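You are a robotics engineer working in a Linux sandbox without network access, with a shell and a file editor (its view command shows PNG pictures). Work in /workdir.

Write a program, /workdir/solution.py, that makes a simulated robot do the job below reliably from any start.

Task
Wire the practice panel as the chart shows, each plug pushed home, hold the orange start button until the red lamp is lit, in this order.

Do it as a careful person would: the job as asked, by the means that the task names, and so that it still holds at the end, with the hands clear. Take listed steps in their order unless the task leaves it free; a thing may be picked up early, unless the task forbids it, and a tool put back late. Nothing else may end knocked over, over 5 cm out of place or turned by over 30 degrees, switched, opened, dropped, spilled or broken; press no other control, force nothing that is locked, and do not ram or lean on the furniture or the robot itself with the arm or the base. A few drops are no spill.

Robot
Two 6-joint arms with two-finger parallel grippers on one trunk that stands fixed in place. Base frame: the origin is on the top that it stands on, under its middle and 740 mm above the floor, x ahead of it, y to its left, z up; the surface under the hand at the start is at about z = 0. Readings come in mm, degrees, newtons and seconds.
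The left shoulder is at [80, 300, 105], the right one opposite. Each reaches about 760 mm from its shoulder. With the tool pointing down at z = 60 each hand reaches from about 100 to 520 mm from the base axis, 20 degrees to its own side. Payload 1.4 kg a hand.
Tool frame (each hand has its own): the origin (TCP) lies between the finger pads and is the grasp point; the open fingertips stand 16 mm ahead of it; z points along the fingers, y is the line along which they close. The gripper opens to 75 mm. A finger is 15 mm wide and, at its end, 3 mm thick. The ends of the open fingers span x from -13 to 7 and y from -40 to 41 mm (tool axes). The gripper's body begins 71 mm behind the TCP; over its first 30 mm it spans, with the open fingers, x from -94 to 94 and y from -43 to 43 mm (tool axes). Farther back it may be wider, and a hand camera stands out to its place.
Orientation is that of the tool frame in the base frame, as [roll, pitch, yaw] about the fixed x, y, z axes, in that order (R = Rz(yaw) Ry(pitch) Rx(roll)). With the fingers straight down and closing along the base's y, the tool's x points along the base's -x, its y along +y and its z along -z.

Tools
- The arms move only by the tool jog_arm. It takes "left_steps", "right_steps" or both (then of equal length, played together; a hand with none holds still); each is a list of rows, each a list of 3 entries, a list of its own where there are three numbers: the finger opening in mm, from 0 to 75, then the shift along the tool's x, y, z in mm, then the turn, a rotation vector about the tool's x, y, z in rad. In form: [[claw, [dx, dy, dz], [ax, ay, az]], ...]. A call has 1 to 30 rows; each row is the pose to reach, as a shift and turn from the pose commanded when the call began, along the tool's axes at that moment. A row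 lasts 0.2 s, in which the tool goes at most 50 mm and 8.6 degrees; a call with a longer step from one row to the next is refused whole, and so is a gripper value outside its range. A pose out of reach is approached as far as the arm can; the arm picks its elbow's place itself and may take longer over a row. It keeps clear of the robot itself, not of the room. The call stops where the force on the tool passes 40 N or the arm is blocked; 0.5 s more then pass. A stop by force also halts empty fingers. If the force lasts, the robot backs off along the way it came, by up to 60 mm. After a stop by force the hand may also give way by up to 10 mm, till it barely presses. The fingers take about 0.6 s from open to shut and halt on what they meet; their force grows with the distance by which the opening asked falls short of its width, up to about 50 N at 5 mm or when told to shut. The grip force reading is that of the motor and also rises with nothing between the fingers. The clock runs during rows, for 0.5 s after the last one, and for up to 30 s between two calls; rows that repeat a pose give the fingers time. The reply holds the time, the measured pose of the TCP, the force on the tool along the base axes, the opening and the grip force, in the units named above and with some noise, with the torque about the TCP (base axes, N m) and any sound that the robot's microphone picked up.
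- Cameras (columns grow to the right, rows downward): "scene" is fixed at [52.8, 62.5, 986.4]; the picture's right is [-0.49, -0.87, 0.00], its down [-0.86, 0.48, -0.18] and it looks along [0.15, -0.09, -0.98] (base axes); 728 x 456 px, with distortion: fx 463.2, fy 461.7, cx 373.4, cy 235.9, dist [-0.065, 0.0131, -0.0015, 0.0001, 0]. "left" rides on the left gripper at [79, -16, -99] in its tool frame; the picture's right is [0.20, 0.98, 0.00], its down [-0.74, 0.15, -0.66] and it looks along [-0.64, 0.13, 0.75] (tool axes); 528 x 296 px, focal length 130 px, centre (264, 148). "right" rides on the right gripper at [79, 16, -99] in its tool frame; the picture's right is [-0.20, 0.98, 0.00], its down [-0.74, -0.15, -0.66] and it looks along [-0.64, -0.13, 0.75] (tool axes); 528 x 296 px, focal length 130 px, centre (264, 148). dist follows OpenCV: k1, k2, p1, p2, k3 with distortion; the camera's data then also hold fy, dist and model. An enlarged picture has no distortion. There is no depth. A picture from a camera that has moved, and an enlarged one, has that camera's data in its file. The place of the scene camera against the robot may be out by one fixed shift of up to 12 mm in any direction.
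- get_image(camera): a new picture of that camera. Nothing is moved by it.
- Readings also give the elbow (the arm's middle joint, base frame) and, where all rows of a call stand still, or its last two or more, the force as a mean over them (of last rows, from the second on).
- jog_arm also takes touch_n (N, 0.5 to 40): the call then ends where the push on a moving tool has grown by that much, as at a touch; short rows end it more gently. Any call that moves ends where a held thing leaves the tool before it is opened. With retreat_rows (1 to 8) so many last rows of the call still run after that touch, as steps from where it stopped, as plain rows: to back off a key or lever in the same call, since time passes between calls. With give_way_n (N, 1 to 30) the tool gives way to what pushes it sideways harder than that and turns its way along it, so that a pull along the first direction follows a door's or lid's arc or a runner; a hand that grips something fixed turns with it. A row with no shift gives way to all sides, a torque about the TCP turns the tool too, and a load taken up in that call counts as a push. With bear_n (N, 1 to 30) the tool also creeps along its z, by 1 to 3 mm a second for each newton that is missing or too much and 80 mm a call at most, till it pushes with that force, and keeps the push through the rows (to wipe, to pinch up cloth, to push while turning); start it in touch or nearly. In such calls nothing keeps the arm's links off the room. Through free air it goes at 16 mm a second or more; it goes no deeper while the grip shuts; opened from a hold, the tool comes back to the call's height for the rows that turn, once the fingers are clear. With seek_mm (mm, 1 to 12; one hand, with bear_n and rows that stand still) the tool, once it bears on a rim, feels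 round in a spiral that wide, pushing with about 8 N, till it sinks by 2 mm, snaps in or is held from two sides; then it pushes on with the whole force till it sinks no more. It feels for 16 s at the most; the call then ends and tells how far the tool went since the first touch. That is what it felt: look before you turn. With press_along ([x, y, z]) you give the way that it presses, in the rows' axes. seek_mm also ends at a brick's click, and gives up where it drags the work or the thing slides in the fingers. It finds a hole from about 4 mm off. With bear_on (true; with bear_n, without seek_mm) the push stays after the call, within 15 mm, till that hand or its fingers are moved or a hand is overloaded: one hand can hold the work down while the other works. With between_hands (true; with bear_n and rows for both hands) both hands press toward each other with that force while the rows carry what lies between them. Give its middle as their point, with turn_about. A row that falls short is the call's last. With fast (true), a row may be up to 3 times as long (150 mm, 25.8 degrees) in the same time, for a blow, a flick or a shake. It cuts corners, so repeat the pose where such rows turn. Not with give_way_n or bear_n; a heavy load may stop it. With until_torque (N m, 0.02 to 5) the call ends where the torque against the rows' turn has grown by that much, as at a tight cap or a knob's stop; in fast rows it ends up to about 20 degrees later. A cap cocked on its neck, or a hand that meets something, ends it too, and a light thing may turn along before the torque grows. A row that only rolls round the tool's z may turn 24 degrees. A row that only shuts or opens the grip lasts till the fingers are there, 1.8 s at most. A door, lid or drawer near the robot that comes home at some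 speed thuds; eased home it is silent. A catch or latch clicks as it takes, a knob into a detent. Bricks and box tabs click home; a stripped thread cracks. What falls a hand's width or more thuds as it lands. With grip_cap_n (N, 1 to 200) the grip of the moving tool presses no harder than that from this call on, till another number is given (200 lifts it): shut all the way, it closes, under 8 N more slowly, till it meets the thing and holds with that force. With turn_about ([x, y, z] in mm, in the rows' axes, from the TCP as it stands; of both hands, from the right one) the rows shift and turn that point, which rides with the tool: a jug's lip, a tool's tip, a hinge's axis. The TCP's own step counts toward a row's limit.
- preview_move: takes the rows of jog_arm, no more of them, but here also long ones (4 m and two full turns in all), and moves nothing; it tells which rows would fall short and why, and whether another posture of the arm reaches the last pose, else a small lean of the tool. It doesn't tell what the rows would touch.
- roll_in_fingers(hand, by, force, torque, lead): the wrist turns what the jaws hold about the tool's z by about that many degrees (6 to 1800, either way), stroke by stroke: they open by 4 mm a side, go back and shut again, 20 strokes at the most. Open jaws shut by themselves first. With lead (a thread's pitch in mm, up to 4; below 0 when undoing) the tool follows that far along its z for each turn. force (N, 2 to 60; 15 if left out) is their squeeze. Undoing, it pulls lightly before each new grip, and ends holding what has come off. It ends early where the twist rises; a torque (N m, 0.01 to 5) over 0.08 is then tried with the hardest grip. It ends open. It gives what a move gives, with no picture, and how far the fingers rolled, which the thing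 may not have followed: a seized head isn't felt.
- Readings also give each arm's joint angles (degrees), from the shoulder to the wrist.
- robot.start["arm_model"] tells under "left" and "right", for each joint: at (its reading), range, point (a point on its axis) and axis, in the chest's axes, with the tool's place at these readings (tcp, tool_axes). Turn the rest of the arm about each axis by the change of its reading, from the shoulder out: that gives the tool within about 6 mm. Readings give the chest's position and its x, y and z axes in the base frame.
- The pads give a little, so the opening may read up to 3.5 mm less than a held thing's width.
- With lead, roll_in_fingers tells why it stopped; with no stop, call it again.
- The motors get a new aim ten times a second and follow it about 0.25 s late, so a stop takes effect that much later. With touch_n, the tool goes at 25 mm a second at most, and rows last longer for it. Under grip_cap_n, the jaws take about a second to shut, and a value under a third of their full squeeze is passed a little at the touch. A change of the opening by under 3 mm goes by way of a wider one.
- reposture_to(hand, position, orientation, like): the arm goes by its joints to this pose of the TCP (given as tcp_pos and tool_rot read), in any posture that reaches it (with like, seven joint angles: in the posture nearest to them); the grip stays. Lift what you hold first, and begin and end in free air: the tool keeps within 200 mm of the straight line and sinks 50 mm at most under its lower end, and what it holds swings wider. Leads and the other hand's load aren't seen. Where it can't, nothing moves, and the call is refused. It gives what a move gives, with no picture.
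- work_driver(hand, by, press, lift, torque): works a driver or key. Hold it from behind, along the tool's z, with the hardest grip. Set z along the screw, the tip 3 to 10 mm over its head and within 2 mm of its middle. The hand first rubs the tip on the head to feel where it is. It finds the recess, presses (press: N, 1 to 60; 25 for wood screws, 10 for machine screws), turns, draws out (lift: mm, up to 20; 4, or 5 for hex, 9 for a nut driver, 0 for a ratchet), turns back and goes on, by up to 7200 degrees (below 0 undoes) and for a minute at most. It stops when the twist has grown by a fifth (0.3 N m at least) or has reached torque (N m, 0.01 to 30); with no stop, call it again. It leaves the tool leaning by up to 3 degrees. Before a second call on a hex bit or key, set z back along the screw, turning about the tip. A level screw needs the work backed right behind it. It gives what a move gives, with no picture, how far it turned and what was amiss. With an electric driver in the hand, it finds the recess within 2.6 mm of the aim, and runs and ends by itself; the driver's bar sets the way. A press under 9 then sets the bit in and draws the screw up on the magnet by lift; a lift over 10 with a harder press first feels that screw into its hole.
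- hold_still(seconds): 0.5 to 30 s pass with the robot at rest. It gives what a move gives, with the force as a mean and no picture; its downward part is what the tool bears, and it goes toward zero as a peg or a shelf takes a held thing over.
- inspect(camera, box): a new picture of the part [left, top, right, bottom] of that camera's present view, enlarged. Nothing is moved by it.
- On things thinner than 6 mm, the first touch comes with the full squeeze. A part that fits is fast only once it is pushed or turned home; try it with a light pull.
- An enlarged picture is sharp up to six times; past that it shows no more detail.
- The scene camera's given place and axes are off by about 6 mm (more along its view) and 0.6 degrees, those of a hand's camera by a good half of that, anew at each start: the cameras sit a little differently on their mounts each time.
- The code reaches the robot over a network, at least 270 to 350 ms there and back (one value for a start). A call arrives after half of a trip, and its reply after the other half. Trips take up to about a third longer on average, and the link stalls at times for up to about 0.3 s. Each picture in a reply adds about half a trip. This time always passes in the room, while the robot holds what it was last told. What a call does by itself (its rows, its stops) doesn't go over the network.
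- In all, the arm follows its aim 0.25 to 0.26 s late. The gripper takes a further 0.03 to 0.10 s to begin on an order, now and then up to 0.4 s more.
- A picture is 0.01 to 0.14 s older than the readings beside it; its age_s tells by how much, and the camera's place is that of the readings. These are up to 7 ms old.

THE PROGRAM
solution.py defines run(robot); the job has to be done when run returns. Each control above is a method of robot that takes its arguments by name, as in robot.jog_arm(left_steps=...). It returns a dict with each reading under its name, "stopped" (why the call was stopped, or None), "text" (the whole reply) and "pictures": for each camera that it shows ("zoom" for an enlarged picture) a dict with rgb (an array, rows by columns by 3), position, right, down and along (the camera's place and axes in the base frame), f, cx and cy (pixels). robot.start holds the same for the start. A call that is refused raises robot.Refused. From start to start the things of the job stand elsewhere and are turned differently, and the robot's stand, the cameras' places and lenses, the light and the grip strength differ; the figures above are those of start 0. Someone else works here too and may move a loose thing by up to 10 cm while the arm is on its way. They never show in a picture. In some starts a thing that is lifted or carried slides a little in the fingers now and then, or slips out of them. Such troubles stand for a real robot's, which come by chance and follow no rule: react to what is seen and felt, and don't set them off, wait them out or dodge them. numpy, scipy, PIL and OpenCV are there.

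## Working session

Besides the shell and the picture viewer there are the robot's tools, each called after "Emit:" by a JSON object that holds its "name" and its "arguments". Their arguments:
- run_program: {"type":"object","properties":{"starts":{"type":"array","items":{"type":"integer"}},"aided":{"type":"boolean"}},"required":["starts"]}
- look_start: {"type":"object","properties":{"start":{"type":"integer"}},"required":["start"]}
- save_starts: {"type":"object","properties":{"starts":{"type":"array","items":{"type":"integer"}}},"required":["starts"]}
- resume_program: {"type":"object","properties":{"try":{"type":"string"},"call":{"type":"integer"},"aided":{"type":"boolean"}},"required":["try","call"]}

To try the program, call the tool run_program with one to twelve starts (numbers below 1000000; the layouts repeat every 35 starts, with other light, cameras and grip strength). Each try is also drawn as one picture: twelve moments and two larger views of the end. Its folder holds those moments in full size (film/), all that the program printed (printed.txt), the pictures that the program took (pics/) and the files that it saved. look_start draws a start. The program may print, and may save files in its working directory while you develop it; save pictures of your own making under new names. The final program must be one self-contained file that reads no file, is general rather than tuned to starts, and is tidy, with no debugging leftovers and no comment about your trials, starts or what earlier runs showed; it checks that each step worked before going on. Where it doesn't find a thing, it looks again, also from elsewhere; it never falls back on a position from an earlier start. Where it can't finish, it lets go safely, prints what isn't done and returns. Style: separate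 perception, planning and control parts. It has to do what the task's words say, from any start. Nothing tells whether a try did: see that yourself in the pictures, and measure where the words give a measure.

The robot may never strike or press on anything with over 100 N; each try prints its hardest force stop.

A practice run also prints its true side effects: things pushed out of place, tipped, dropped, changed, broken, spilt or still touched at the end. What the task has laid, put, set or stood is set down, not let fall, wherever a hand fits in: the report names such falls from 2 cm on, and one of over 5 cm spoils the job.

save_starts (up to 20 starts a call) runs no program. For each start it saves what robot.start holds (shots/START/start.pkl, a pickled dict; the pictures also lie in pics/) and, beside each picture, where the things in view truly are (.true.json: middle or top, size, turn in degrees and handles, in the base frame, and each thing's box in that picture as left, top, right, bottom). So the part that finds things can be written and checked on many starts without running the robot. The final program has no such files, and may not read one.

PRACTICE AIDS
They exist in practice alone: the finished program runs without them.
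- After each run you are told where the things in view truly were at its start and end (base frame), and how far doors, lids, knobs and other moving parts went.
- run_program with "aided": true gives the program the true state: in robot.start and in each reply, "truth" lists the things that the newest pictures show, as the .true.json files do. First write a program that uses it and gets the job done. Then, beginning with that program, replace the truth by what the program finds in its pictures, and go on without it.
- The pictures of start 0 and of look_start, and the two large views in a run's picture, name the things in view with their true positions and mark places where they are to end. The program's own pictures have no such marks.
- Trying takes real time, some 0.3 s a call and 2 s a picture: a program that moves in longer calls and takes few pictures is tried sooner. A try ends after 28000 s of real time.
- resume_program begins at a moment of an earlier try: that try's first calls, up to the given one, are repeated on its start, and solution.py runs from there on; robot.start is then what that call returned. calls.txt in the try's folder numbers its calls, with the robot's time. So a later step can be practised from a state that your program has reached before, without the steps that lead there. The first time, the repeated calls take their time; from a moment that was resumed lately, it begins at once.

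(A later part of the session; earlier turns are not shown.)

View /workdir/dev/v.png

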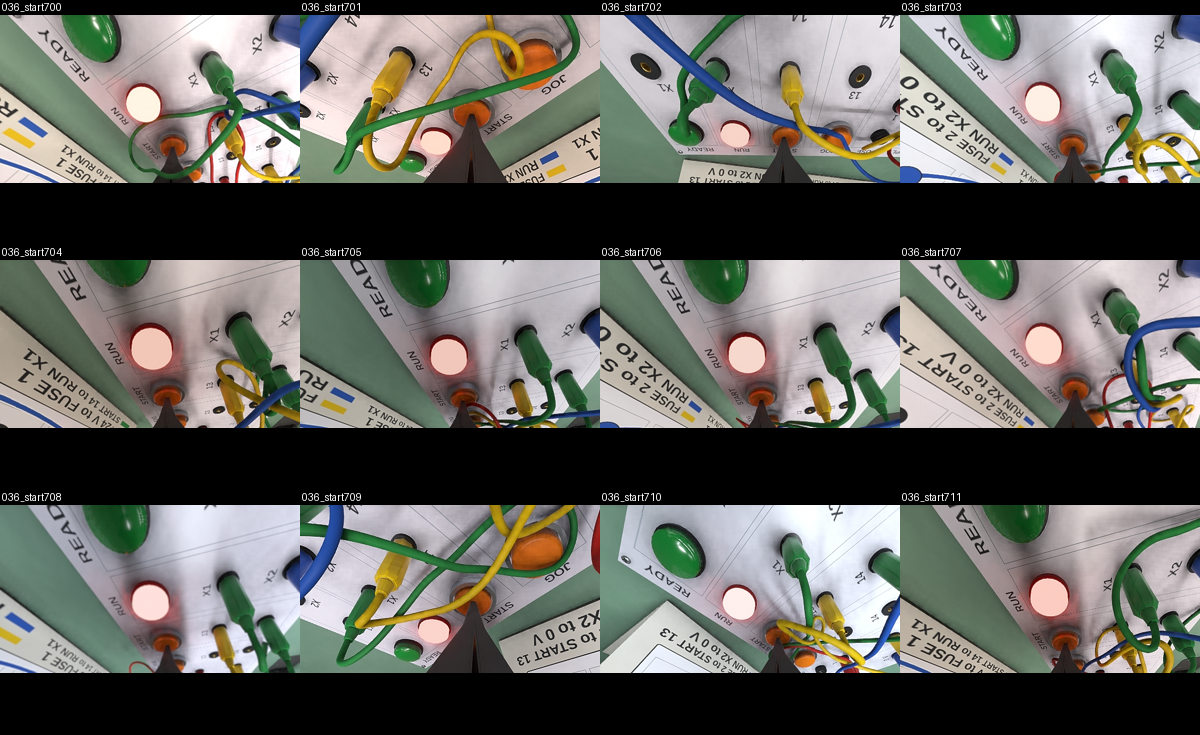

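Emit:
{"name": "run_program", "arguments": {"starts": [712,713,714,715,716,717,718,719,720,721,722,723]}}

```text
start 712: the program ran to its end; ended at 2232 s after 1081 calls; force stops 0; side effects: none; picture: runs/037_start712/film.png
truly, at the start (base frame, mm): red lead middle [412.0, 355.0, 3.0]; red plug middle [293.0, 377.0, 6.0], turned -89.0 degrees; red plug middle [294.0, 329.0, 6.0], turned -89.0 degrees; yellow lead middle [467.0, 229.0, 3.0]; yellow plug middle [347.0, 248.0, 6.0], turned -88.0 degrees; yellow plug middle [349.0, 201.0, 6.0], turned -88.0 degrees; green lead middle [414.0, -209.0, 3.0]; green plug middle [311.0, -195.0, 6.0], turned -89.0 degrees; green plug middle [311.0, -243.0, 6.0], turned -89.0 degrees; blue lead middle [244.0, -241.0, 3.0]; blue plug middle [153.0, -159.0, 6.0], turned -117.0 degrees; blue plug middle [131.0, -202.0, 6.0], turned -117.0 degrees; orange start button middle [333.0, -15.0, 62.0], slid to -0.0 (shut 0.0, open 4.0); red run lamp middle [333.0, -65.0, 58.0], turned -90.0 degrees; red pointer knob middle [400.0, 445.0, 16.0], turned -90.0 degrees; steel thumb nut middle [315.0, 485.0, 7.0], turned -90.0 degrees
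truly, at the end (base frame, mm): red lead middle [315.0, 60.0, 89.0]; red plug middle [297.0, 86.0, 63.0], turned -159.0 degrees; red plug middle [297.0, 132.0, 63.0], turned -130.0 degrees; yellow lead middle [258.0, -13.0, 95.0]; yellow plug middle [277.0, -15.0, 63.0], turned 137.0 degrees; yellow plug middle [237.0, 86.0, 63.0], turned -131.0 degrees; green lead middle [218.0, -3.0, 96.0]; green plug middle [277.0, -65.0, 63.0], turned -38.0 degrees; green plug middle [233.0, -15.0, 63.0], turned -30.0 degrees; blue lead middle [190.0, 32.0, 69.0]; blue plug middle [233.0, -65.0, 63.0], turned 1.0 degrees; blue plug middle [237.0, 132.0, 63.0], turned 111.0 degrees; orange start button middle [333.0, -15.0, 62.0], slid to -0.0 (shut 0.0, open 4.0); red run lamp middle [333.0, -65.0, 58.0], turned -90.0 degrees; white cam middle [245.0, 485.0, 7.0], turned -87.0 degrees; steel thumb nut middle [315.0, 485.0, 7.0], turned -90.0 degrees
truly, parts that move: orange start button slides from 0 (shut) to 4 (open) mm: -0 at the start, -0 to 4 on the way, -0 at the end; orange jog button slides from 0 (shut) to 4 (open) mm: -0 at the start, -0 to -0 on the way, -0 at the end
Setback: the right hand cannot reach socket 0 V.
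Setback: the blue plug does not go into socket 0 V.
Setback: the blue plug is held the wrong way round.
Done: the panel is wired and the red lamp was lit.

start 713: the program ran to its end; ended at 1587 s after 595 calls; force stops 0; side effects: none; picture: runs/037_start713/film.png
truly, at the start (base frame, mm): red lead middle [401.0, 362.0, 3.0]; red plug middle [303.0, 434.0, 6.0], turned -115.0 degrees; red plug middle [283.0, 390.0, 6.0], turned -115.0 degrees; yellow lead middle [280.0, 361.0, 3.0]; yellow plug middle [163.0, 397.0, 6.0], turned -75.0 degrees; yellow plug middle [175.0, 350.0, 6.0], turned -75.0 degrees; green lead middle [343.0, -115.0, 3.0]; green plug middle [239.0, -97.0, 6.0], turned -99.0 degrees; green plug middle [232.0, -145.0, 6.0], turned -99.0 degrees; blue lead middle [214.0, -84.0, 3.0]; blue plug middle [96.0, -57.0, 6.0], turned -92.0 degrees; blue plug middle [94.0, -105.0, 6.0], turned -92.0 degrees; orange start button middle [283.0, 85.0, 62.0], slid to -0.0 (shut 0.0, open 4.0); red run lamp middle [283.0, 35.0, 58.0], turned -90.0 degrees; white cam middle [195.0, 585.0, 7.0], turned -87.0 degrees; steel thumb nut middle [265.0, 585.0, 7.0], turned -90.0 degrees
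truly, at the end (base frame, mm): red lead middle [301.0, 176.0, 86.0]; red plug middle [247.0, 186.0, 63.0], turned -160.0 degrees; red plug middle [247.0, 232.0, 63.0], turned -80.0 degrees; yellow lead middle [241.0, 108.0, 85.0]; yellow plug middle [227.0, 85.0, 63.0], turned -178.0 degrees; yellow plug middle [187.0, 186.0, 63.0], turned -100.0 degrees; green lead middle [166.0, 94.0, 90.0]; green plug middle [227.0, 35.0, 63.0], turned -20.0 degrees; green plug middle [183.0, 85.0, 63.0], turned 35.0 degrees; blue lead middle [-22.0, -183.0, 20.0]; blue plug middle [-48.0, -171.0, 7.0], turned -10.0 degrees; blue plug middle [-11.0, -206.0, 6.0], turned -50.0 degrees; orange start button middle [283.0, 85.0, 62.0], slid to -0.0 (shut 0.0, open 4.0); red run lamp middle [283.0, 35.0, 58.0], turned -90.0 degrees; white cam middle [195.0, 585.0, 7.0], turned -87.0 degrees; steel thumb nut middle [265.0, 585.0, 7.0], turned -90.0 degrees
truly, parts that move: orange start button slides from 0 (shut) to 4 (open) mm: -0 at the start, -0 to -0 on the way, -0 at the end; orange jog button slides from 0 (shut) to 4 (open) mm: -0 at the start, -0 to -0 on the way, -0 at the end
Setback: the left hand fell short.
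Setback: the left hand does not get down to the blue plug.
Setback: no loose blue plug was found where a hand can take it.
Setback: the blue plug does not go into socket RUN X2.
Setback: the right arm has no free route.
Setback: the right arm has no free route.
Setback: the right arm has no free route.
Setback: the right arm has no free route.
Setback: the right arm cannot draw back.
Setback: the right arm cannot draw back.
Setback: the right arm cannot draw back.
Setback: the right arm cannot draw back.
Setback: the right arm cannot draw back.
Setback: the right arm cannot draw back.
Setback: the right arm cannot draw back.
Setback: the right arm cannot draw back.
Setback: the right arm cannot draw back.
Setback: the right arm cannot draw back.
Setback: the right arm cannot draw back.
Setback: the right arm cannot draw back.
Setback: the right arm cannot draw back.
Setback: the right arm cannot draw back.
Setback: the right arm cannot draw back.
Setback: the right arm cannot draw back.
Setback: the right arm cannot draw back.
Not done: blue plug in 0 V, blue plug in RUN X2, start button held until the red lamp is lit.

start 714: the program ran to its end; ended at 4237 s after 1611 calls; force stops 1, the hardest at 40 N; side effects: none; picture: runs/037_start714/film.png
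truly, at the start (base frame, mm): red lead middle [309.0, 442.0, 3.0]; red plug middle [186.0, 448.0, 6.0], turned -78.0 degrees; red plug middle [197.0, 401.0, 6.0], turned -78.0 degrees; yellow lead middle [265.0, 274.0, 3.0]; yellow plug middle [144.0, 277.0, 6.0], turned -80.0 degrees; yellow plug middle [152.0, 230.0, 6.0], turned -80.0 degrees; green lead middle [177.0, -108.0, 3.0]; green plug middle [63.0, -63.0, 6.0], turned -80.0 degrees; green plug middle [72.0, -111.0, 6.0], turned -80.0 degrees; blue lead middle [380.0, -242.0, 3.0]; blue plug middle [264.0, -209.0, 6.0], turned -94.0 degrees; blue plug middle [260.0, -257.0, 6.0], turned -94.0 degrees; orange start button middle [283.0, 35.0, 62.0], slid to -0.0 (shut 0.0, open 4.0); red run lamp middle [283.0, -15.0, 58.0], turned -90.0 degrees; red pointer knob middle [350.0, 495.0, 16.0], turned -90.0 degrees; orange jog button middle [283.0, 87.0, 62.0], slid to -0.0 (shut 0.0, open 4.0)
truly, at the end (base frame, mm): red lead middle [253.0, 97.0, 83.0]; red plug middle [247.0, 182.0, 63.0], turned -102.0 degrees; red plug middle [247.0, 136.0, 63.0], turned 20.0 degrees; yellow lead middle [255.0, 176.0, 59.0]; yellow plug middle [187.0, 136.0, 63.0], turned -112.0 degrees; yellow plug middle [154.0, 215.0, 6.0], turned 96.0 degrees; green lead middle [225.0, -2.0, 82.0]; green plug middle [227.0, -15.0, 63.0], turned -73.0 degrees; green plug middle [183.0, 35.0, 63.0], turned -18.0 degrees; blue lead middle [203.0, 100.0, 93.0]; blue plug middle [183.0, -15.0, 63.0], turned -10.0 degrees; blue plug middle [187.0, 182.0, 63.0], turned -15.0 degrees; orange start button middle [283.0, 35.0, 62.0], slid to -0.0 (shut 0.0, open 4.0); red run lamp middle [283.0, -15.0, 58.0], turned -90.0 degrees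; steel thumb nut middle [265.0, 535.0, 7.0], turned -90.0 degrees; steel thumb nut middle [265.0, 595.0, 7.0], turned -90.0 degrees
truly, parts that move: orange start button slides from 0 (shut) to 4 (open) mm: -0 at the start, -0 to -0 on the way, -0 at the end; orange jog button slides from 0 (shut) to 4 (open) mm: -0 at the start, -0 to -0 on the way, -0 at the end
Setback: the green plug is not in the fingers.
Setback: no loose yellow plug was found where a hand can take it.
Setback: the yellow plug is not in the fingers.
Setback: no loose yellow plug was found where a hand can take it.
Setback: the yellow plug is not in the fingers.
Setback: no loose yellow plug was found where a hand can take it.
Setback: the yellow plug is not in the fingers.
Setback: no loose yellow plug was found where a hand can take it.
Setback: the yellow plug is not in the fingers.
Setback: no loose yellow plug was found where a hand can take it.
Setback: the yellow plug is not in the fingers.
Setback: no loose yellow plug was found where a hand can take it.
Setback: the yellow plug is not in the fingers.
Setback: no loose yellow plug was found where a hand can take it.
Setback: the yellow plug is not in the fingers.
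Setback: no loose yellow plug was found where a hand can take it.
Setback: the yellow plug is not in the fingers.
Setback: no loose yellow plug was found where a hand can take it.
Setback: the yellow plug is not in the fingers.
Setback: no loose yellow plug was found where a hand can take it.
Setback: the yellow plug is not in the fingers.
Setback: no loose yellow plug was found where a hand can take it.
Setback: the yellow plug is not in the fingers.
Setback: no loose yellow plug was found where a hand can take it.
Setback: the yellow plug is not in the fingers.
Setback: no loose yellow plug was found where a hand can take it.
Setback: the yellow plug is not in the fingers.
Setback: no loose yellow plug was found where a hand can take it.
Setback: the yellow plug is not in the fingers.
Not done: yellow plug in START 13, start button held until the red lamp is lit.

start 715: the program ran to its end; ended at 1243 s after 597 calls; force stops 0; side effects: none; picture: runs/037_start715/film.png
truly, at the start (base frame, mm): red lead middle [402.0, 399.0, 3.0]; red plug middle [279.0, 385.0, 6.0], turned -68.0 degrees; red plug middle [297.0, 340.0, 6.0], turned -68.0 degrees; yellow lead middle [337.0, 190.0, 3.0]; yellow plug middle [233.0, 243.0, 6.0], turned -113.0 degrees; yellow plug middle [214.0, 199.0, 6.0], turned -113.0 degrees; green lead middle [231.0, -262.0, 3.0]; green plug middle [155.0, -167.0, 6.0], turned -130.0 degrees; green plug middle [124.0, -203.0, 6.0], turned -130.0 degrees; blue lead middle [308.0, -320.0, 4.0]; blue plug middle [184.0, -304.0, 6.0], turned -91.0 degrees; blue plug middle [195.0, -351.0, 6.0], turned -86.0 degrees; orange start button middle [333.0, -15.0, 62.0], slid to -0.0 (shut 0.0, open 4.0); red run lamp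 middle [333.0, -65.0, 58.0], turned -90.0 degrees; red pointer knob middle [400.0, 445.0, 16.0], turned -90.0 degrees; steel thumb nut middle [315.0, 485.0, 7.0], turned -90.0 degrees
truly, at the end (base frame, mm): red lead middle [346.0, 80.0, 89.0]; red plug middle [297.0, 86.0, 63.0], turned -115.0 degrees; red plug middle [297.0, 132.0, 63.0], turned -129.0 degrees; yellow lead middle [203.0, 4.0, 108.0]; yellow plug middle [237.0, 86.0, 63.0], turned -140.0 degrees; yellow plug middle [277.0, -15.0, 63.0], turned -45.0 degrees; green lead middle [298.0, 4.0, 90.0]; green plug middle [277.0, -65.0, 63.0], turned -49.0 degrees; green plug middle [233.0, -15.0, 63.0], turned 4.0 degrees; blue lead middle [231.0, 53.0, 102.0]; blue plug middle [237.0, 132.0, 63.0], turned 155.0 degrees; blue plug middle [233.0, -65.0, 63.0], turned -71.0 degrees; orange start button middle [333.0, -15.0, 62.0], slid to -0.0 (shut 0.0, open 4.0); red run lamp middle [333.0, -65.0, 58.0], turned -90.0 degrees; white cam middle [245.0, 485.0, 7.0], turned -87.0 degrees; white cam middle [245.0, 545.0, 7.0], turned -102.0 degrees
truly, parts that move: orange start button slides from 0 (shut) to 4 (open) mm: -0 at the start, -0 to 4 on the way, -0 at the end; orange jog button slides from 0 (shut) to 4 (open) mm: -0 at the start, -0 to -0 on the way, -0 at the end
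Done: the panel is wired and the red lamp was lit.

start 716: the program ran to its end; ended at 1078 s after 524 calls; force stops 0; side effects: none; picture: runs/037_start716/film.png
truly, at the start (base frame, mm): red lead middle [287.0, 449.0, 3.0]; red plug middle [172.0, 410.0, 6.0], turned -60.0 degrees; red plug middle [196.0, 369.0, 6.0], turned -60.0 degrees; yellow lead middle [163.0, 169.0, 3.0]; yellow plug middle [104.0, 169.0, 6.0], turned -129.0 degrees; yellow plug middle [74.0, 131.0, 6.0], turned -129.0 degrees; green lead middle [210.0, -120.0, 4.0]; green plug middle [125.0, -31.0, 6.0], turned -119.0 degrees; green plug middle [101.0, -73.0, 6.0], turned -119.0 degrees; blue lead middle [243.0, -166.0, 3.0]; blue plug middle [123.0, -184.0, 6.0], turned -70.0 degrees; blue plug middle [139.0, -229.0, 6.0], turned -70.0 degrees; orange start button middle [333.0, 35.0, 62.0], slid to -0.0 (shut 0.0, open 4.0); red run lamp middle [333.0, -15.0, 58.0], turned -90.0 degrees; orange jog button middle [333.0, 87.0, 62.0], slid to -0.0 (shut 0.0, open 4.0); red pointer knob middle [400.0, 495.0, 16.0], turned -90.0 degrees
truly, at the end (base frame, mm): red lead middle [351.0, 139.0, 82.0]; red plug middle [297.0, 136.0, 63.0], turned -158.0 degrees; red plug middle [297.0, 182.0, 63.0], turned -108.0 degrees; yellow lead middle [248.0, 112.0, 82.0]; yellow plug middle [237.0, 136.0, 63.0], turned -111.0 degrees; yellow plug middle [277.0, 35.0, 63.0], turned -136.0 degrees; green lead middle [252.0, -32.0, 90.0]; green plug middle [277.0, -15.0, 63.0], turned 6.0 degrees; green plug middle [233.0, 35.0, 63.0], turned -151.0 degrees; blue lead middle [272.0, 94.0, 97.0]; blue plug middle [233.0, -15.0, 63.0], turned -8.0 degrees; blue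 plug middle [237.0, 182.0, 63.0], turned -56.0 degrees; orange start button middle [333.0, 35.0, 62.0], slid to -0.0 (shut 0.0, open 4.0); red run lamp middle [333.0, -15.0, 58.0], turned -90.0 degrees; white cam middle [245.0, 535.0, 7.0], turned -87.0 degrees; steel thumb nut middle [315.0, 535.0, 7.0], turned -90.0 degrees
truly, parts that move: orange start button slides from 0 (shut) to 4 (open) mm: -0 at the start, -0 to 4 on the way, -0 at the end; orange jog button slides from 0 (shut) to 4 (open) mm: -0 at the start, -0 to -0 on the way, -0 at the end
Done: the panel is wired and the red lamp was lit.

start 717: the program ran to its end; ended at 1368 s after 659 calls; force stops 0; side effects: none; picture: runs/037_start717/film.png
truly, at the start (base frame, mm): red lead middle [438.0, 419.0, 3.0]; red plug middle [318.0, 435.0, 6.0], turned -86.0 degrees; red plug middle [321.0, 387.0, 6.0], turned -86.0 degrees; yellow lead middle [283.0, 238.0, 3.0]; yellow plug middle [189.0, 295.0, 6.0], turned -126.0 degrees; yellow plug middle [161.0, 256.0, 6.0], turned -126.0 degrees; green lead middle [313.0, -175.0, 3.0]; green plug middle [196.0, -144.0, 6.0], turned -93.0 degrees; green plug middle [193.0, -192.0, 6.0], turned -93.0 degrees; blue lead middle [358.0, -306.0, 3.0]; blue plug middle [239.0, -279.0, 6.0], turned -91.0 degrees; blue plug middle [239.0, -327.0, 6.0], turned -91.0 degrees; orange start button middle [333.0, 35.0, 62.0], slid to -0.0 (shut 0.0, open 4.0); red run lamp middle [333.0, -15.0, 58.0], turned -90.0 degrees; wiring chart middle [540.0, 143.0, 133.0], turned -94.0 degrees; orange jog button middle [333.0, 87.0, 62.0], slid to -0.0 (shut 0.0, open 4.0)
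truly, at the end (base frame, mm): red lead middle [351.0, 137.0, 79.0]; red plug middle [297.0, 136.0, 63.0], turned -158.0 degrees; red plug middle [297.0, 182.0, 63.0], turned -109.0 degrees; yellow lead middle [259.0, 59.0, 139.0]; yellow plug middle [237.0, 136.0, 63.0], turned -110.0 degrees; yellow plug middle [277.0, 35.0, 63.0], turned -89.0 degrees; green lead middle [262.0, 5.0, 81.0]; green plug middle [277.0, -15.0, 63.0], turned -39.0 degrees; green plug middle [233.0, 35.0, 63.0], turned 158.0 degrees; blue lead middle [258.0, 90.0, 107.0]; blue plug middle [233.0, -15.0, 63.0], turned -8.0 degrees; blue plug middle [237.0, 182.0, 63.0], turned 124.0 degrees; orange start button middle [333.0, 35.0, 62.0], slid to -0.0 (shut 0.0, open 4.0); red run lamp middle [333.0, -15.0, 58.0], turned -90.0 degrees; white cam middle [245.0, 535.0, 7.0], turned -87.0 degrees; white cam middle [245.0, 595.0, 7.0], turned -102.0 degrees
truly, parts that move: orange start button slides from 0 (shut) to 4 (open) mm: -0 at the start, -0 to 4 on the way, -0 at the end; orange jog button slides from 0 (shut) to 4 (open) mm: -0 at the start, -0 to -0 on the way, -0 at the end
Setback: the right hand cannot reach socket 0 V.
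Done: the panel is wired and the red lamp was lit.

start 718: the program ran to its end; ended at 1176 s after 549 calls; force stops 0; side effects: none; picture: runs/037_start718/film.png
truly, at the start (base frame, mm): red lead middle [267.0, 312.0, 3.0]; red plug middle [146.0, 315.0, 6.0], turned -80.0 degrees; red plug middle [154.0, 268.0, 6.0], turned -80.0 degrees; yellow lead middle [376.0, 228.0, 3.0]; yellow plug middle [263.0, 251.0, 6.0], turned -84.0 degrees; yellow plug middle [268.0, 203.0, 6.0], turned -84.0 degrees; green lead middle [236.0, -185.0, 3.0]; green plug middle [152.0, -96.0, 6.0], turned -113.0 degrees; green plug middle [134.0, -141.0, 6.0], turned -112.0 degrees; blue lead middle [384.0, -323.0, 3.0]; blue plug middle [285.0, -252.0, 6.0], turned -114.0 degrees; blue plug middle [265.0, -296.0, 6.0], turned -114.0 degrees; orange start button middle [333.0, -15.0, 62.0], slid to -0.0 (shut 0.0, open 4.0); red run lamp middle [333.0, -65.0, 58.0], turned -90.0 degrees; red pointer knob middle [400.0, 445.0, 16.0], turned -90.0 degrees; steel thumb nut middle [315.0, 485.0, 7.0], turned -90.0 degrees
truly, at the end (base frame, mm): red lead middle [347.0, 79.0, 94.0]; red plug middle [297.0, 86.0, 63.0], turned -114.0 degrees; red plug middle [297.0, 132.0, 63.0], turned -120.0 degrees; yellow lead middle [213.0, -10.0, 108.0]; yellow plug middle [277.0, -15.0, 63.0], turned 136.0 degrees; yellow plug middle [237.0, 86.0, 63.0], turned -140.0 degrees; green lead middle [287.0, 11.0, 88.0]; green plug middle [277.0, -65.0, 63.0], turned 4.0 degrees; green plug middle [233.0, -15.0, 63.0], turned 15.0 degrees; blue lead middle [280.0, 44.0, 99.0]; blue plug middle [233.0, -65.0, 63.0], turned -60.0 degrees; blue plug middle [237.0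, 132.0, 63.0], turned 19.0 degrees; orange start button middle [333.0, -15.0, 62.0], slid to -0.0 (shut 0.0, open 4.0); red run lamp middle [333.0, -65.0, 58.0], turned -90.0 degrees; white cam middle [245.0, 485.0, 7.0], turned -87.0 degrees; white cam middle [245.0, 545.0, 7.0], turned -102.0 degrees
truly, parts that move: orange start button slides from 0 (shut) to 4 (open) mm: -0 at the start, -0 to 4 on the way, -0 at the end; orange jog button slides from 0 (shut) to 4 (open) mm: -0 at the start, -0 to -0 on the way, -0 at the end
Setback: there is no place to turn the plug.
Done: the panel is wired and the red lamp was lit.

start 719: the program ran to its end; ended at 1347 s after 675 calls; force stops 1, the hardest at 40 N; side effects: none; picture: runs/037_start719/film.png
truly, at the start (base frame, mm): red lead middle [376.0, 307.0, 3.0]; red plug middle [261.0, 346.0, 6.0], turned -97.0 degrees; red plug middle [254.0, 299.0, 6.0], turned -97.0 degrees; yellow lead middle [398.0, 182.0, 3.0]; yellow plug middle [297.0, 200.0, 6.0], turned -71.0 degrees; yellow plug middle [312.0, 155.0, 6.0], turned -71.0 degrees; green lead middle [388.0, -241.0, 3.0]; green plug middle [268.0, -264.0, 6.0], turned -90.0 degrees; blue lead middle [390.0, -468.0, 3.0]; blue plug middle [296.0, -391.0, 6.0], turned -117.0 degrees; blue plug middle [273.0, -434.0, 6.0], turned -117.0 degrees; orange start button middle [333.0, -65.0, 62.0], slid to -0.0 (shut 0.0, open 4.0); red run lamp middle [333.0, -115.0, 58.0], turned -90.0 degrees; red pointer knob middle [400.0, 395.0, 16.0], turned -90.0 degrees; steel thumb nut middle [315.0, 435.0, 7.0], turned -90.0 degrees; orange collar middle [415.0, 470.0, 11.0], turned -90.0 degrees
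truly, at the end (base frame, mm): red lead middle [352.0, 36.0, 89.0]; red plug middle [297.0, 36.0, 63.0], turned -160.0 degrees; red plug middle [297.0, 82.0, 63.0], turned -131.0 degrees; yellow lead middle [241.0, -59.0, 89.0]; yellow plug middle [277.0, -65.0, 63.0], turned -150.0 degrees; yellow plug middle [237.0, 36.0, 63.0], turned -140.0 degrees; green lead middle [277.0, -153.0, 75.0]; green plug middle [233.0, -65.0, 63.0], turned 156.0 degrees; green plug middle [277.0, -115.0, 63.0], turned -56.0 degrees; blue lead middle [223.0, 15.0, 85.0]; blue plug middle [237.0, 82.0, 63.0], turned 155.0 degrees; blue plug middle [233.0, -115.0, 63.0], turned -91.0 degrees; orange start button middle [333.0, -65.0, 62.0], slid to -0.0 (shut 0.0, open 4.0); red run lamp middle [333.0, -115.0, 58.0], turned -90.0 degrees; white cam middle [245.0, 495.0, 7.0], turned -102.0 degrees; white cam middle [245.0, 555.0, 7.0], turned -82.0 degrees
truly, parts that move: orange start button slides from 0 (shut) to 4 (open) mm: -0 at the start, -0 to 4 on the way, -0 at the end; orange jog button slides from 0 (shut) to 4 (open) mm: -0 at the start, -0 to -0 on the way, -0 at the end
Setback: the green plug does not go into socket START 14.
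Done: the panel is wired and the red lamp was lit.

start 720: the program ran to its end; ended at 1019 s after 490 calls; force stops 0; side effects: none; picture: runs/037_start720/film.png
truly, at the start (base frame, mm): red lead middle [214.0, 187.0, 3.0]; red plug middle [94.0, 182.0, 6.0], turned -80.0 degrees; red plug middle [103.0, 135.0, 6.0], turned -80.0 degrees; yellow lead middle [327.0, 110.0, 3.0]; yellow plug middle [213.0, 153.0, 6.0], turned -99.0 degrees; yellow plug middle [206.0, 106.0, 6.0], turned -99.0 degrees; green lead middle [426.0, -347.0, 3.0]; green plug middle [318.0, -292.0, 6.0], turned -106.0 degrees; green plug middle [305.0, -338.0, 6.0], turned -106.0 degrees; blue lead middle [295.0, -390.0, 3.0]; blue plug middle [192.0, -450.0, 6.0], turned -68.0 degrees; orange start button middle [333.0, -115.0, 62.0], slid to -0.0 (shut 0.0, open 4.0); red run lamp middle [333.0, -165.0, 58.0], turned -90.0 degrees; red pointer knob middle [400.0, 345.0, 16.0], turned -90.0 degrees; steel thumb nut middle [315.0, 385.0, 7.0], turned -90.0 degrees; orange collar middle [415.0, 420.0, 11.0], turned -90.0 degrees
truly, at the end (base frame, mm): red lead middle [362.0, 21.0, 95.0]; red plug middle [297.0, -14.0, 63.0], turned -175.0 degrees; red plug middle [297.0, 32.0, 63.0], turned -69.0 degrees; yellow lead middle [251.0, -46.0, 83.0]; yellow plug middle [277.0, -115.0, 63.0], turned 136.0 degrees; yellow plug middle [237.0, -14.0, 63.0], turned -152.0 degrees; green lead middle [305.0, -102.0, 88.0]; green plug middle [277.0, -165.0, 63.0], turned -69.0 degrees; green plug middle [233.0, -115.0, 63.0], turned -24.0 degrees; blue lead middle [275.0, -54.0, 90.0]; blue plug middle [233.0, -165.0, 63.0], turned -81.0 degrees; blue plug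 middle [237.0, 32.0, 63.0], turned -38.0 degrees; orange start button middle [333.0, -115.0, 62.0], slid to -0.0 (shut 0.0, open 4.0); red run lamp middle [333.0, -165.0, 58.0], turned -90.0 degrees; white cam middle [245.0, 505.0, 7.0], turned -82.0 degrees; white cam middle [245.0, 445.0, 7.0], turned -102.0 degrees
truly, parts that move: orange start button slides from 0 (shut) to 4 (open) mm: -0 at the start, -0 to 4 on the way, -0 at the end; orange jog button slides from 0 (shut) to 4 (open) mm: -0 at the start, -0 to -0 on the way, -0 at the end
Setback: the left hand cannot take the red plug where it lies.
Done: the panel is wired and the red lamp was lit.

start 721: the program ran to its end; ended at 1387 s after 666 calls; force stops 0; side effects: none; picture: runs/037_start721/film.png
truly, at the start (base frame, mm): red lead middle [376.0, 375.0, 3.0]; red plug middle [255.0, 365.0, 6.0], turned -74.0 degrees; red plug middle [268.0, 319.0, 6.0], turned -74.0 degrees; yellow lead middle [406.0, 238.0, 3.0]; yellow plug middle [312.0, 245.0, 6.0], turned -53.0 degrees; yellow plug middle [341.0, 207.0, 6.0], turned -53.0 degrees; green lead middle [461.0, -206.0, 3.0]; green plug middle [339.0, -202.0, 6.0], turned -81.0 degrees; green plug middle [347.0, -249.0, 6.0], turned -81.0 degrees; blue lead middle [424.0, -424.0, 3.0]; blue plug middle [339.0, -337.0, 6.0], turned -124.0 degrees; blue plug middle [312.0, -377.0, 6.0], turned -124.0 degrees; orange start button middle [333.0, -15.0, 62.0], slid to -0.0 (shut 0.0, open 4.0); red run lamp middle [333.0, -65.0, 58.0], turned -90.0 degrees; red pointer knob middle [400.0, 445.0, 16.0], turned -90.0 degrees; wiring chart middle [549.0, 129.0, 133.0], turned -83.0 degrees
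truly, at the end (base frame, mm): red lead middle [308.0, 60.0, 92.0]; red plug middle [297.0, 132.0, 63.0], turned -146.0 degrees; red plug middle [297.0, 86.0, 63.0], turned 55.0 degrees; yellow lead middle [268.0, 17.0, 90.0]; yellow plug middle [277.0, -15.0, 63.0], turned 136.0 degrees; yellow plug middle [237.0, 86.0, 63.0], turned -119.0 degrees; green lead middle [294.0, 4.0, 85.0]; green plug middle [277.0, -65.0, 63.0], turned -39.0 degrees; green plug middle [233.0, -15.0, 63.0], turned 14.0 degrees; blue lead middle [208.0, 61.0, 111.0]; blue plug middle [237.0, 132.0, 63.0], turned 155.0 degrees; blue plug middle [233.0, -65.0, 63.0], turned -50.0 degrees; orange start button middle [333.0, -15.0, 62.0], slid to -0.0 (shut 0.0, open 4.0); red run lamp middle [333.0, -65.0, 58.0], turned -90.0 degrees; white cam middle [245.0, 485.0, 7.0], turned -87.0 degrees; white cam middle [245.0, 545.0, 7.0], turned -102.0 degrees
truly, parts that move: orange start button slides from 0 (shut) to 4 (open) mm: -0 at the start, -0 to 4 on the way, -0 at the end; orange jog button slides from 0 (shut) to 4 (open) mm: -0 at the start, -0 to -0 on the way, -0 at the end
Setback: there is no place to turn the plug.
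Done: the panel is wired and the red lamp was lit.

start 722: the program ran to its end; ended at 2201 s after 984 calls; force stops 0; side effects: none; picture: runs/037_start722/film.png
truly, at the start (base frame, mm): red lead middle [228.0, 158.0, 3.0]; red plug middle [112.0, 179.0, 6.0], turned -96.0 degrees; red plug middle [107.0, 132.0, 6.0], turned -96.0 degrees; yellow lead middle [405.0, 105.0, 3.0]; yellow plug middle [307.0, 143.0, 6.0], turned -122.0 degrees; yellow plug middle [282.0, 102.0, 6.0], turned -122.0 degrees; green lead middle [284.0, -263.0, 3.0]; green plug middle [159.0, -254.0, 6.0], turned -71.0 degrees; green plug middle [175.0, -299.0, 6.0], turned -71.0 degrees; blue lead middle [398.0, -455.0, 3.0]; blue plug middle [302.0, -380.0, 6.0], turned -117.0 degrees; blue plug middle [281.0, -423.0, 6.0], turned -117.0 degrees; orange start button middle [333.0, -115.0, 62.0], slid to -0.0 (shut 0.0, open 4.0); red run lamp middle [333.0, -165.0, 58.0], turned -90.0 degrees; red pointer knob middle [400.0, 345.0, 16.0], turned -90.0 degrees; steel thumb nut middle [315.0, 385.0, 7.0], turned -90.0 degrees
truly, at the end (base frame, mm): red lead middle [327.0, -15.0, 96.0]; red plug middle [297.0, -14.0, 63.0], turned 95.0 degrees; red plug middle [297.0, 32.0, 63.0], turned -140.0 degrees; yellow lead middle [270.0, -75.0, 82.0]; yellow plug middle [237.0, -14.0, 63.0], turned -151.0 degrees; yellow plug middle [277.0, -115.0, 63.0], turned 81.0 degrees; green lead middle [244.0, -159.0, 78.0]; green plug middle [233.0, -115.0, 63.0], turned -152.0 degrees; green plug middle [277.0, -165.0, 63.0], turned -79.0 degrees; blue lead middle [234.0, -50.0, 107.0]; blue plug middle [237.0, 32.0, 63.0], turned -161.0 degrees; blue plug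 middle [233.0, -165.0, 63.0], turned -119.0 degrees; orange start button middle [333.0, -115.0, 62.0], slid to -0.0 (shut 0.0, open 4.0); red run lamp middle [333.0, -165.0, 58.0], turned -90.0 degrees; white cam middle [245.0, 505.0, 7.0], turned -82.0 degrees; brass bush middle [325.0, 505.0, 8.0], turned -90.0 degrees
truly, parts that move: orange start button slides from 0 (shut) to 4 (open) mm: -0 at the start, -0 to 4 on the way, -0 at the end; orange jog button slides from 0 (shut) to 4 (open) mm: -0 at the start, -0 to -0 on the way, -0 at the end
Setback: the left hand cannot take the green plug where it lies.
Setback: the right hand cannot take the green plug where it lies.
Setback: no loose green plug was found where a hand can take it.
Setback: the yellow plug is not in the fingers.
Done: the panel is wired and the red lamp was lit.

start 723: the program ran to its end; ended at 1318 s after 624 calls; force stops 0; side effects: none; picture: runs/037_start723/film.png
truly, at the start (base frame, mm): red lead middle [480.0, 481.0, 3.0]; red plug middle [385.0, 526.0, 6.0], turned -126.0 degrees; red plug middle [357.0, 488.0, 6.0], turned -126.0 degrees; yellow lead middle [555.0, 363.0, 3.0]; yellow plug middle [483.0, 460.0, 6.0], turned -132.0 degrees; yellow plug middle [451.0, 424.0, 6.0], turned -132.0 degrees; green lead middle [324.0, 17.0, 3.0]; blue lead middle [65.0, 37.0, 3.0]; blue plug middle [79.0, 158.0, 6.0], turned -175.0 degrees; orange start button middle [366.0, 178.0, 62.0], slid to -0.0 (shut 0.0, open 4.0); red run lamp middle [331.0, 143.0, 58.0], turned -135.0 degrees; orange jog button middle [403.0, 215.0, 62.0], slid to -0.0 (shut 0.0, open 4.0); wiring chart middle [577.0, 15.0, 133.0], turned -131.0 degrees; red pointer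 knob middle [739.0, 456.0, 16.0], turned -135.0 degrees; white cam middle [658.0, 594.0, 7.0], turned -132.0 degrees; steel thumb nut middle [707.0, 544.0, 7.0], turned -135.0 degrees
truly, at the end (base frame, mm): red lead middle [471.0, 244.0, 111.0]; red plug middle [412.0, 275.0, 63.0], turned -115.0 degrees; red plug middle [445.0, 308.0, 63.0], turned -123.0 degrees; yellow lead middle [387.0, 233.0, 97.0]; yellow plug middle [327.0, 218.0, 63.0], turned -34.0 degrees; yellow plug middle [370.0, 317.0, 63.0], turned -95.0 degrees; green lead middle [352.0, 219.0, 77.0]; green plug middle [291.0, 183.0, 63.0], turned -94.0 degrees; green plug middle [296.0, 249.0, 63.0], turned -30.0 degrees; blue lead middle [355.0, 256.0, 117.0]; blue plug middle [260.0, 214.0, 63.0], turned -145.0 degrees; blue plug middle [402.0, 350.0, 63.0], turned 146.0 degrees; orange start button middle [366.0, 178.0, 62.0], slid to -0.0 (shut 0.0, open 4.0); red run lamp middle [331.0, 143.0, 58.0], turned -135.0 degrees; orange jog button middle [403.0, 215.0, 62.0], slid to -0.0 (shut 0.0, open 4.0); wiring chart middle [577.0, 15.0, 133.0], turned -131.0 degrees
truly, parts that move: orange start button slides from 0 (shut) to 4 (open) mm: -0 at the start, -0 to 4 on the way, -0 at the end; orange jog button slides from 0 (shut) to 4 (open) mm: -0 at the start, -0 to -0 on the way, -0 at the end
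Setback: the left hand fell short.
Done: the panel is wired and the red lamp was lit.
```

```bash
cd /workdir && ls runs/037_start713/film runs/037_start714/film && wc -l parts/*.py && cmp solution.py solution_v7_final.py && echo same
```

```text
runs/037_start713/film:
00_0s.png
01_45s.png
02_85s.png
03_147s.png
04_243s.png
05_359s.png
06_564s.png
07_738s.png
08_907s.png
09_1126s.png
10_1325s.png
11_1587s.png

runs/037_start714/film:
00_0s.png
01_68s.png
02_210s.png
03_417s.png
04_745s.png
05_1020s.png
06_1552s.png
07_2120s.png
08_2617s.png
09_3057s.png
10_3759s.png
11_4237s.png
   150 parts/a_geometry.py
   198 parts/b_models.py
   173 parts/c_pictures.py
   174 parts/d_panel.py
   315 parts/e_plugs.py
   373 parts/f_planning.py
   173 parts/g_control.py
   456 parts/h_skills.py
   361 parts/i_job.py
  2373 total
same
```

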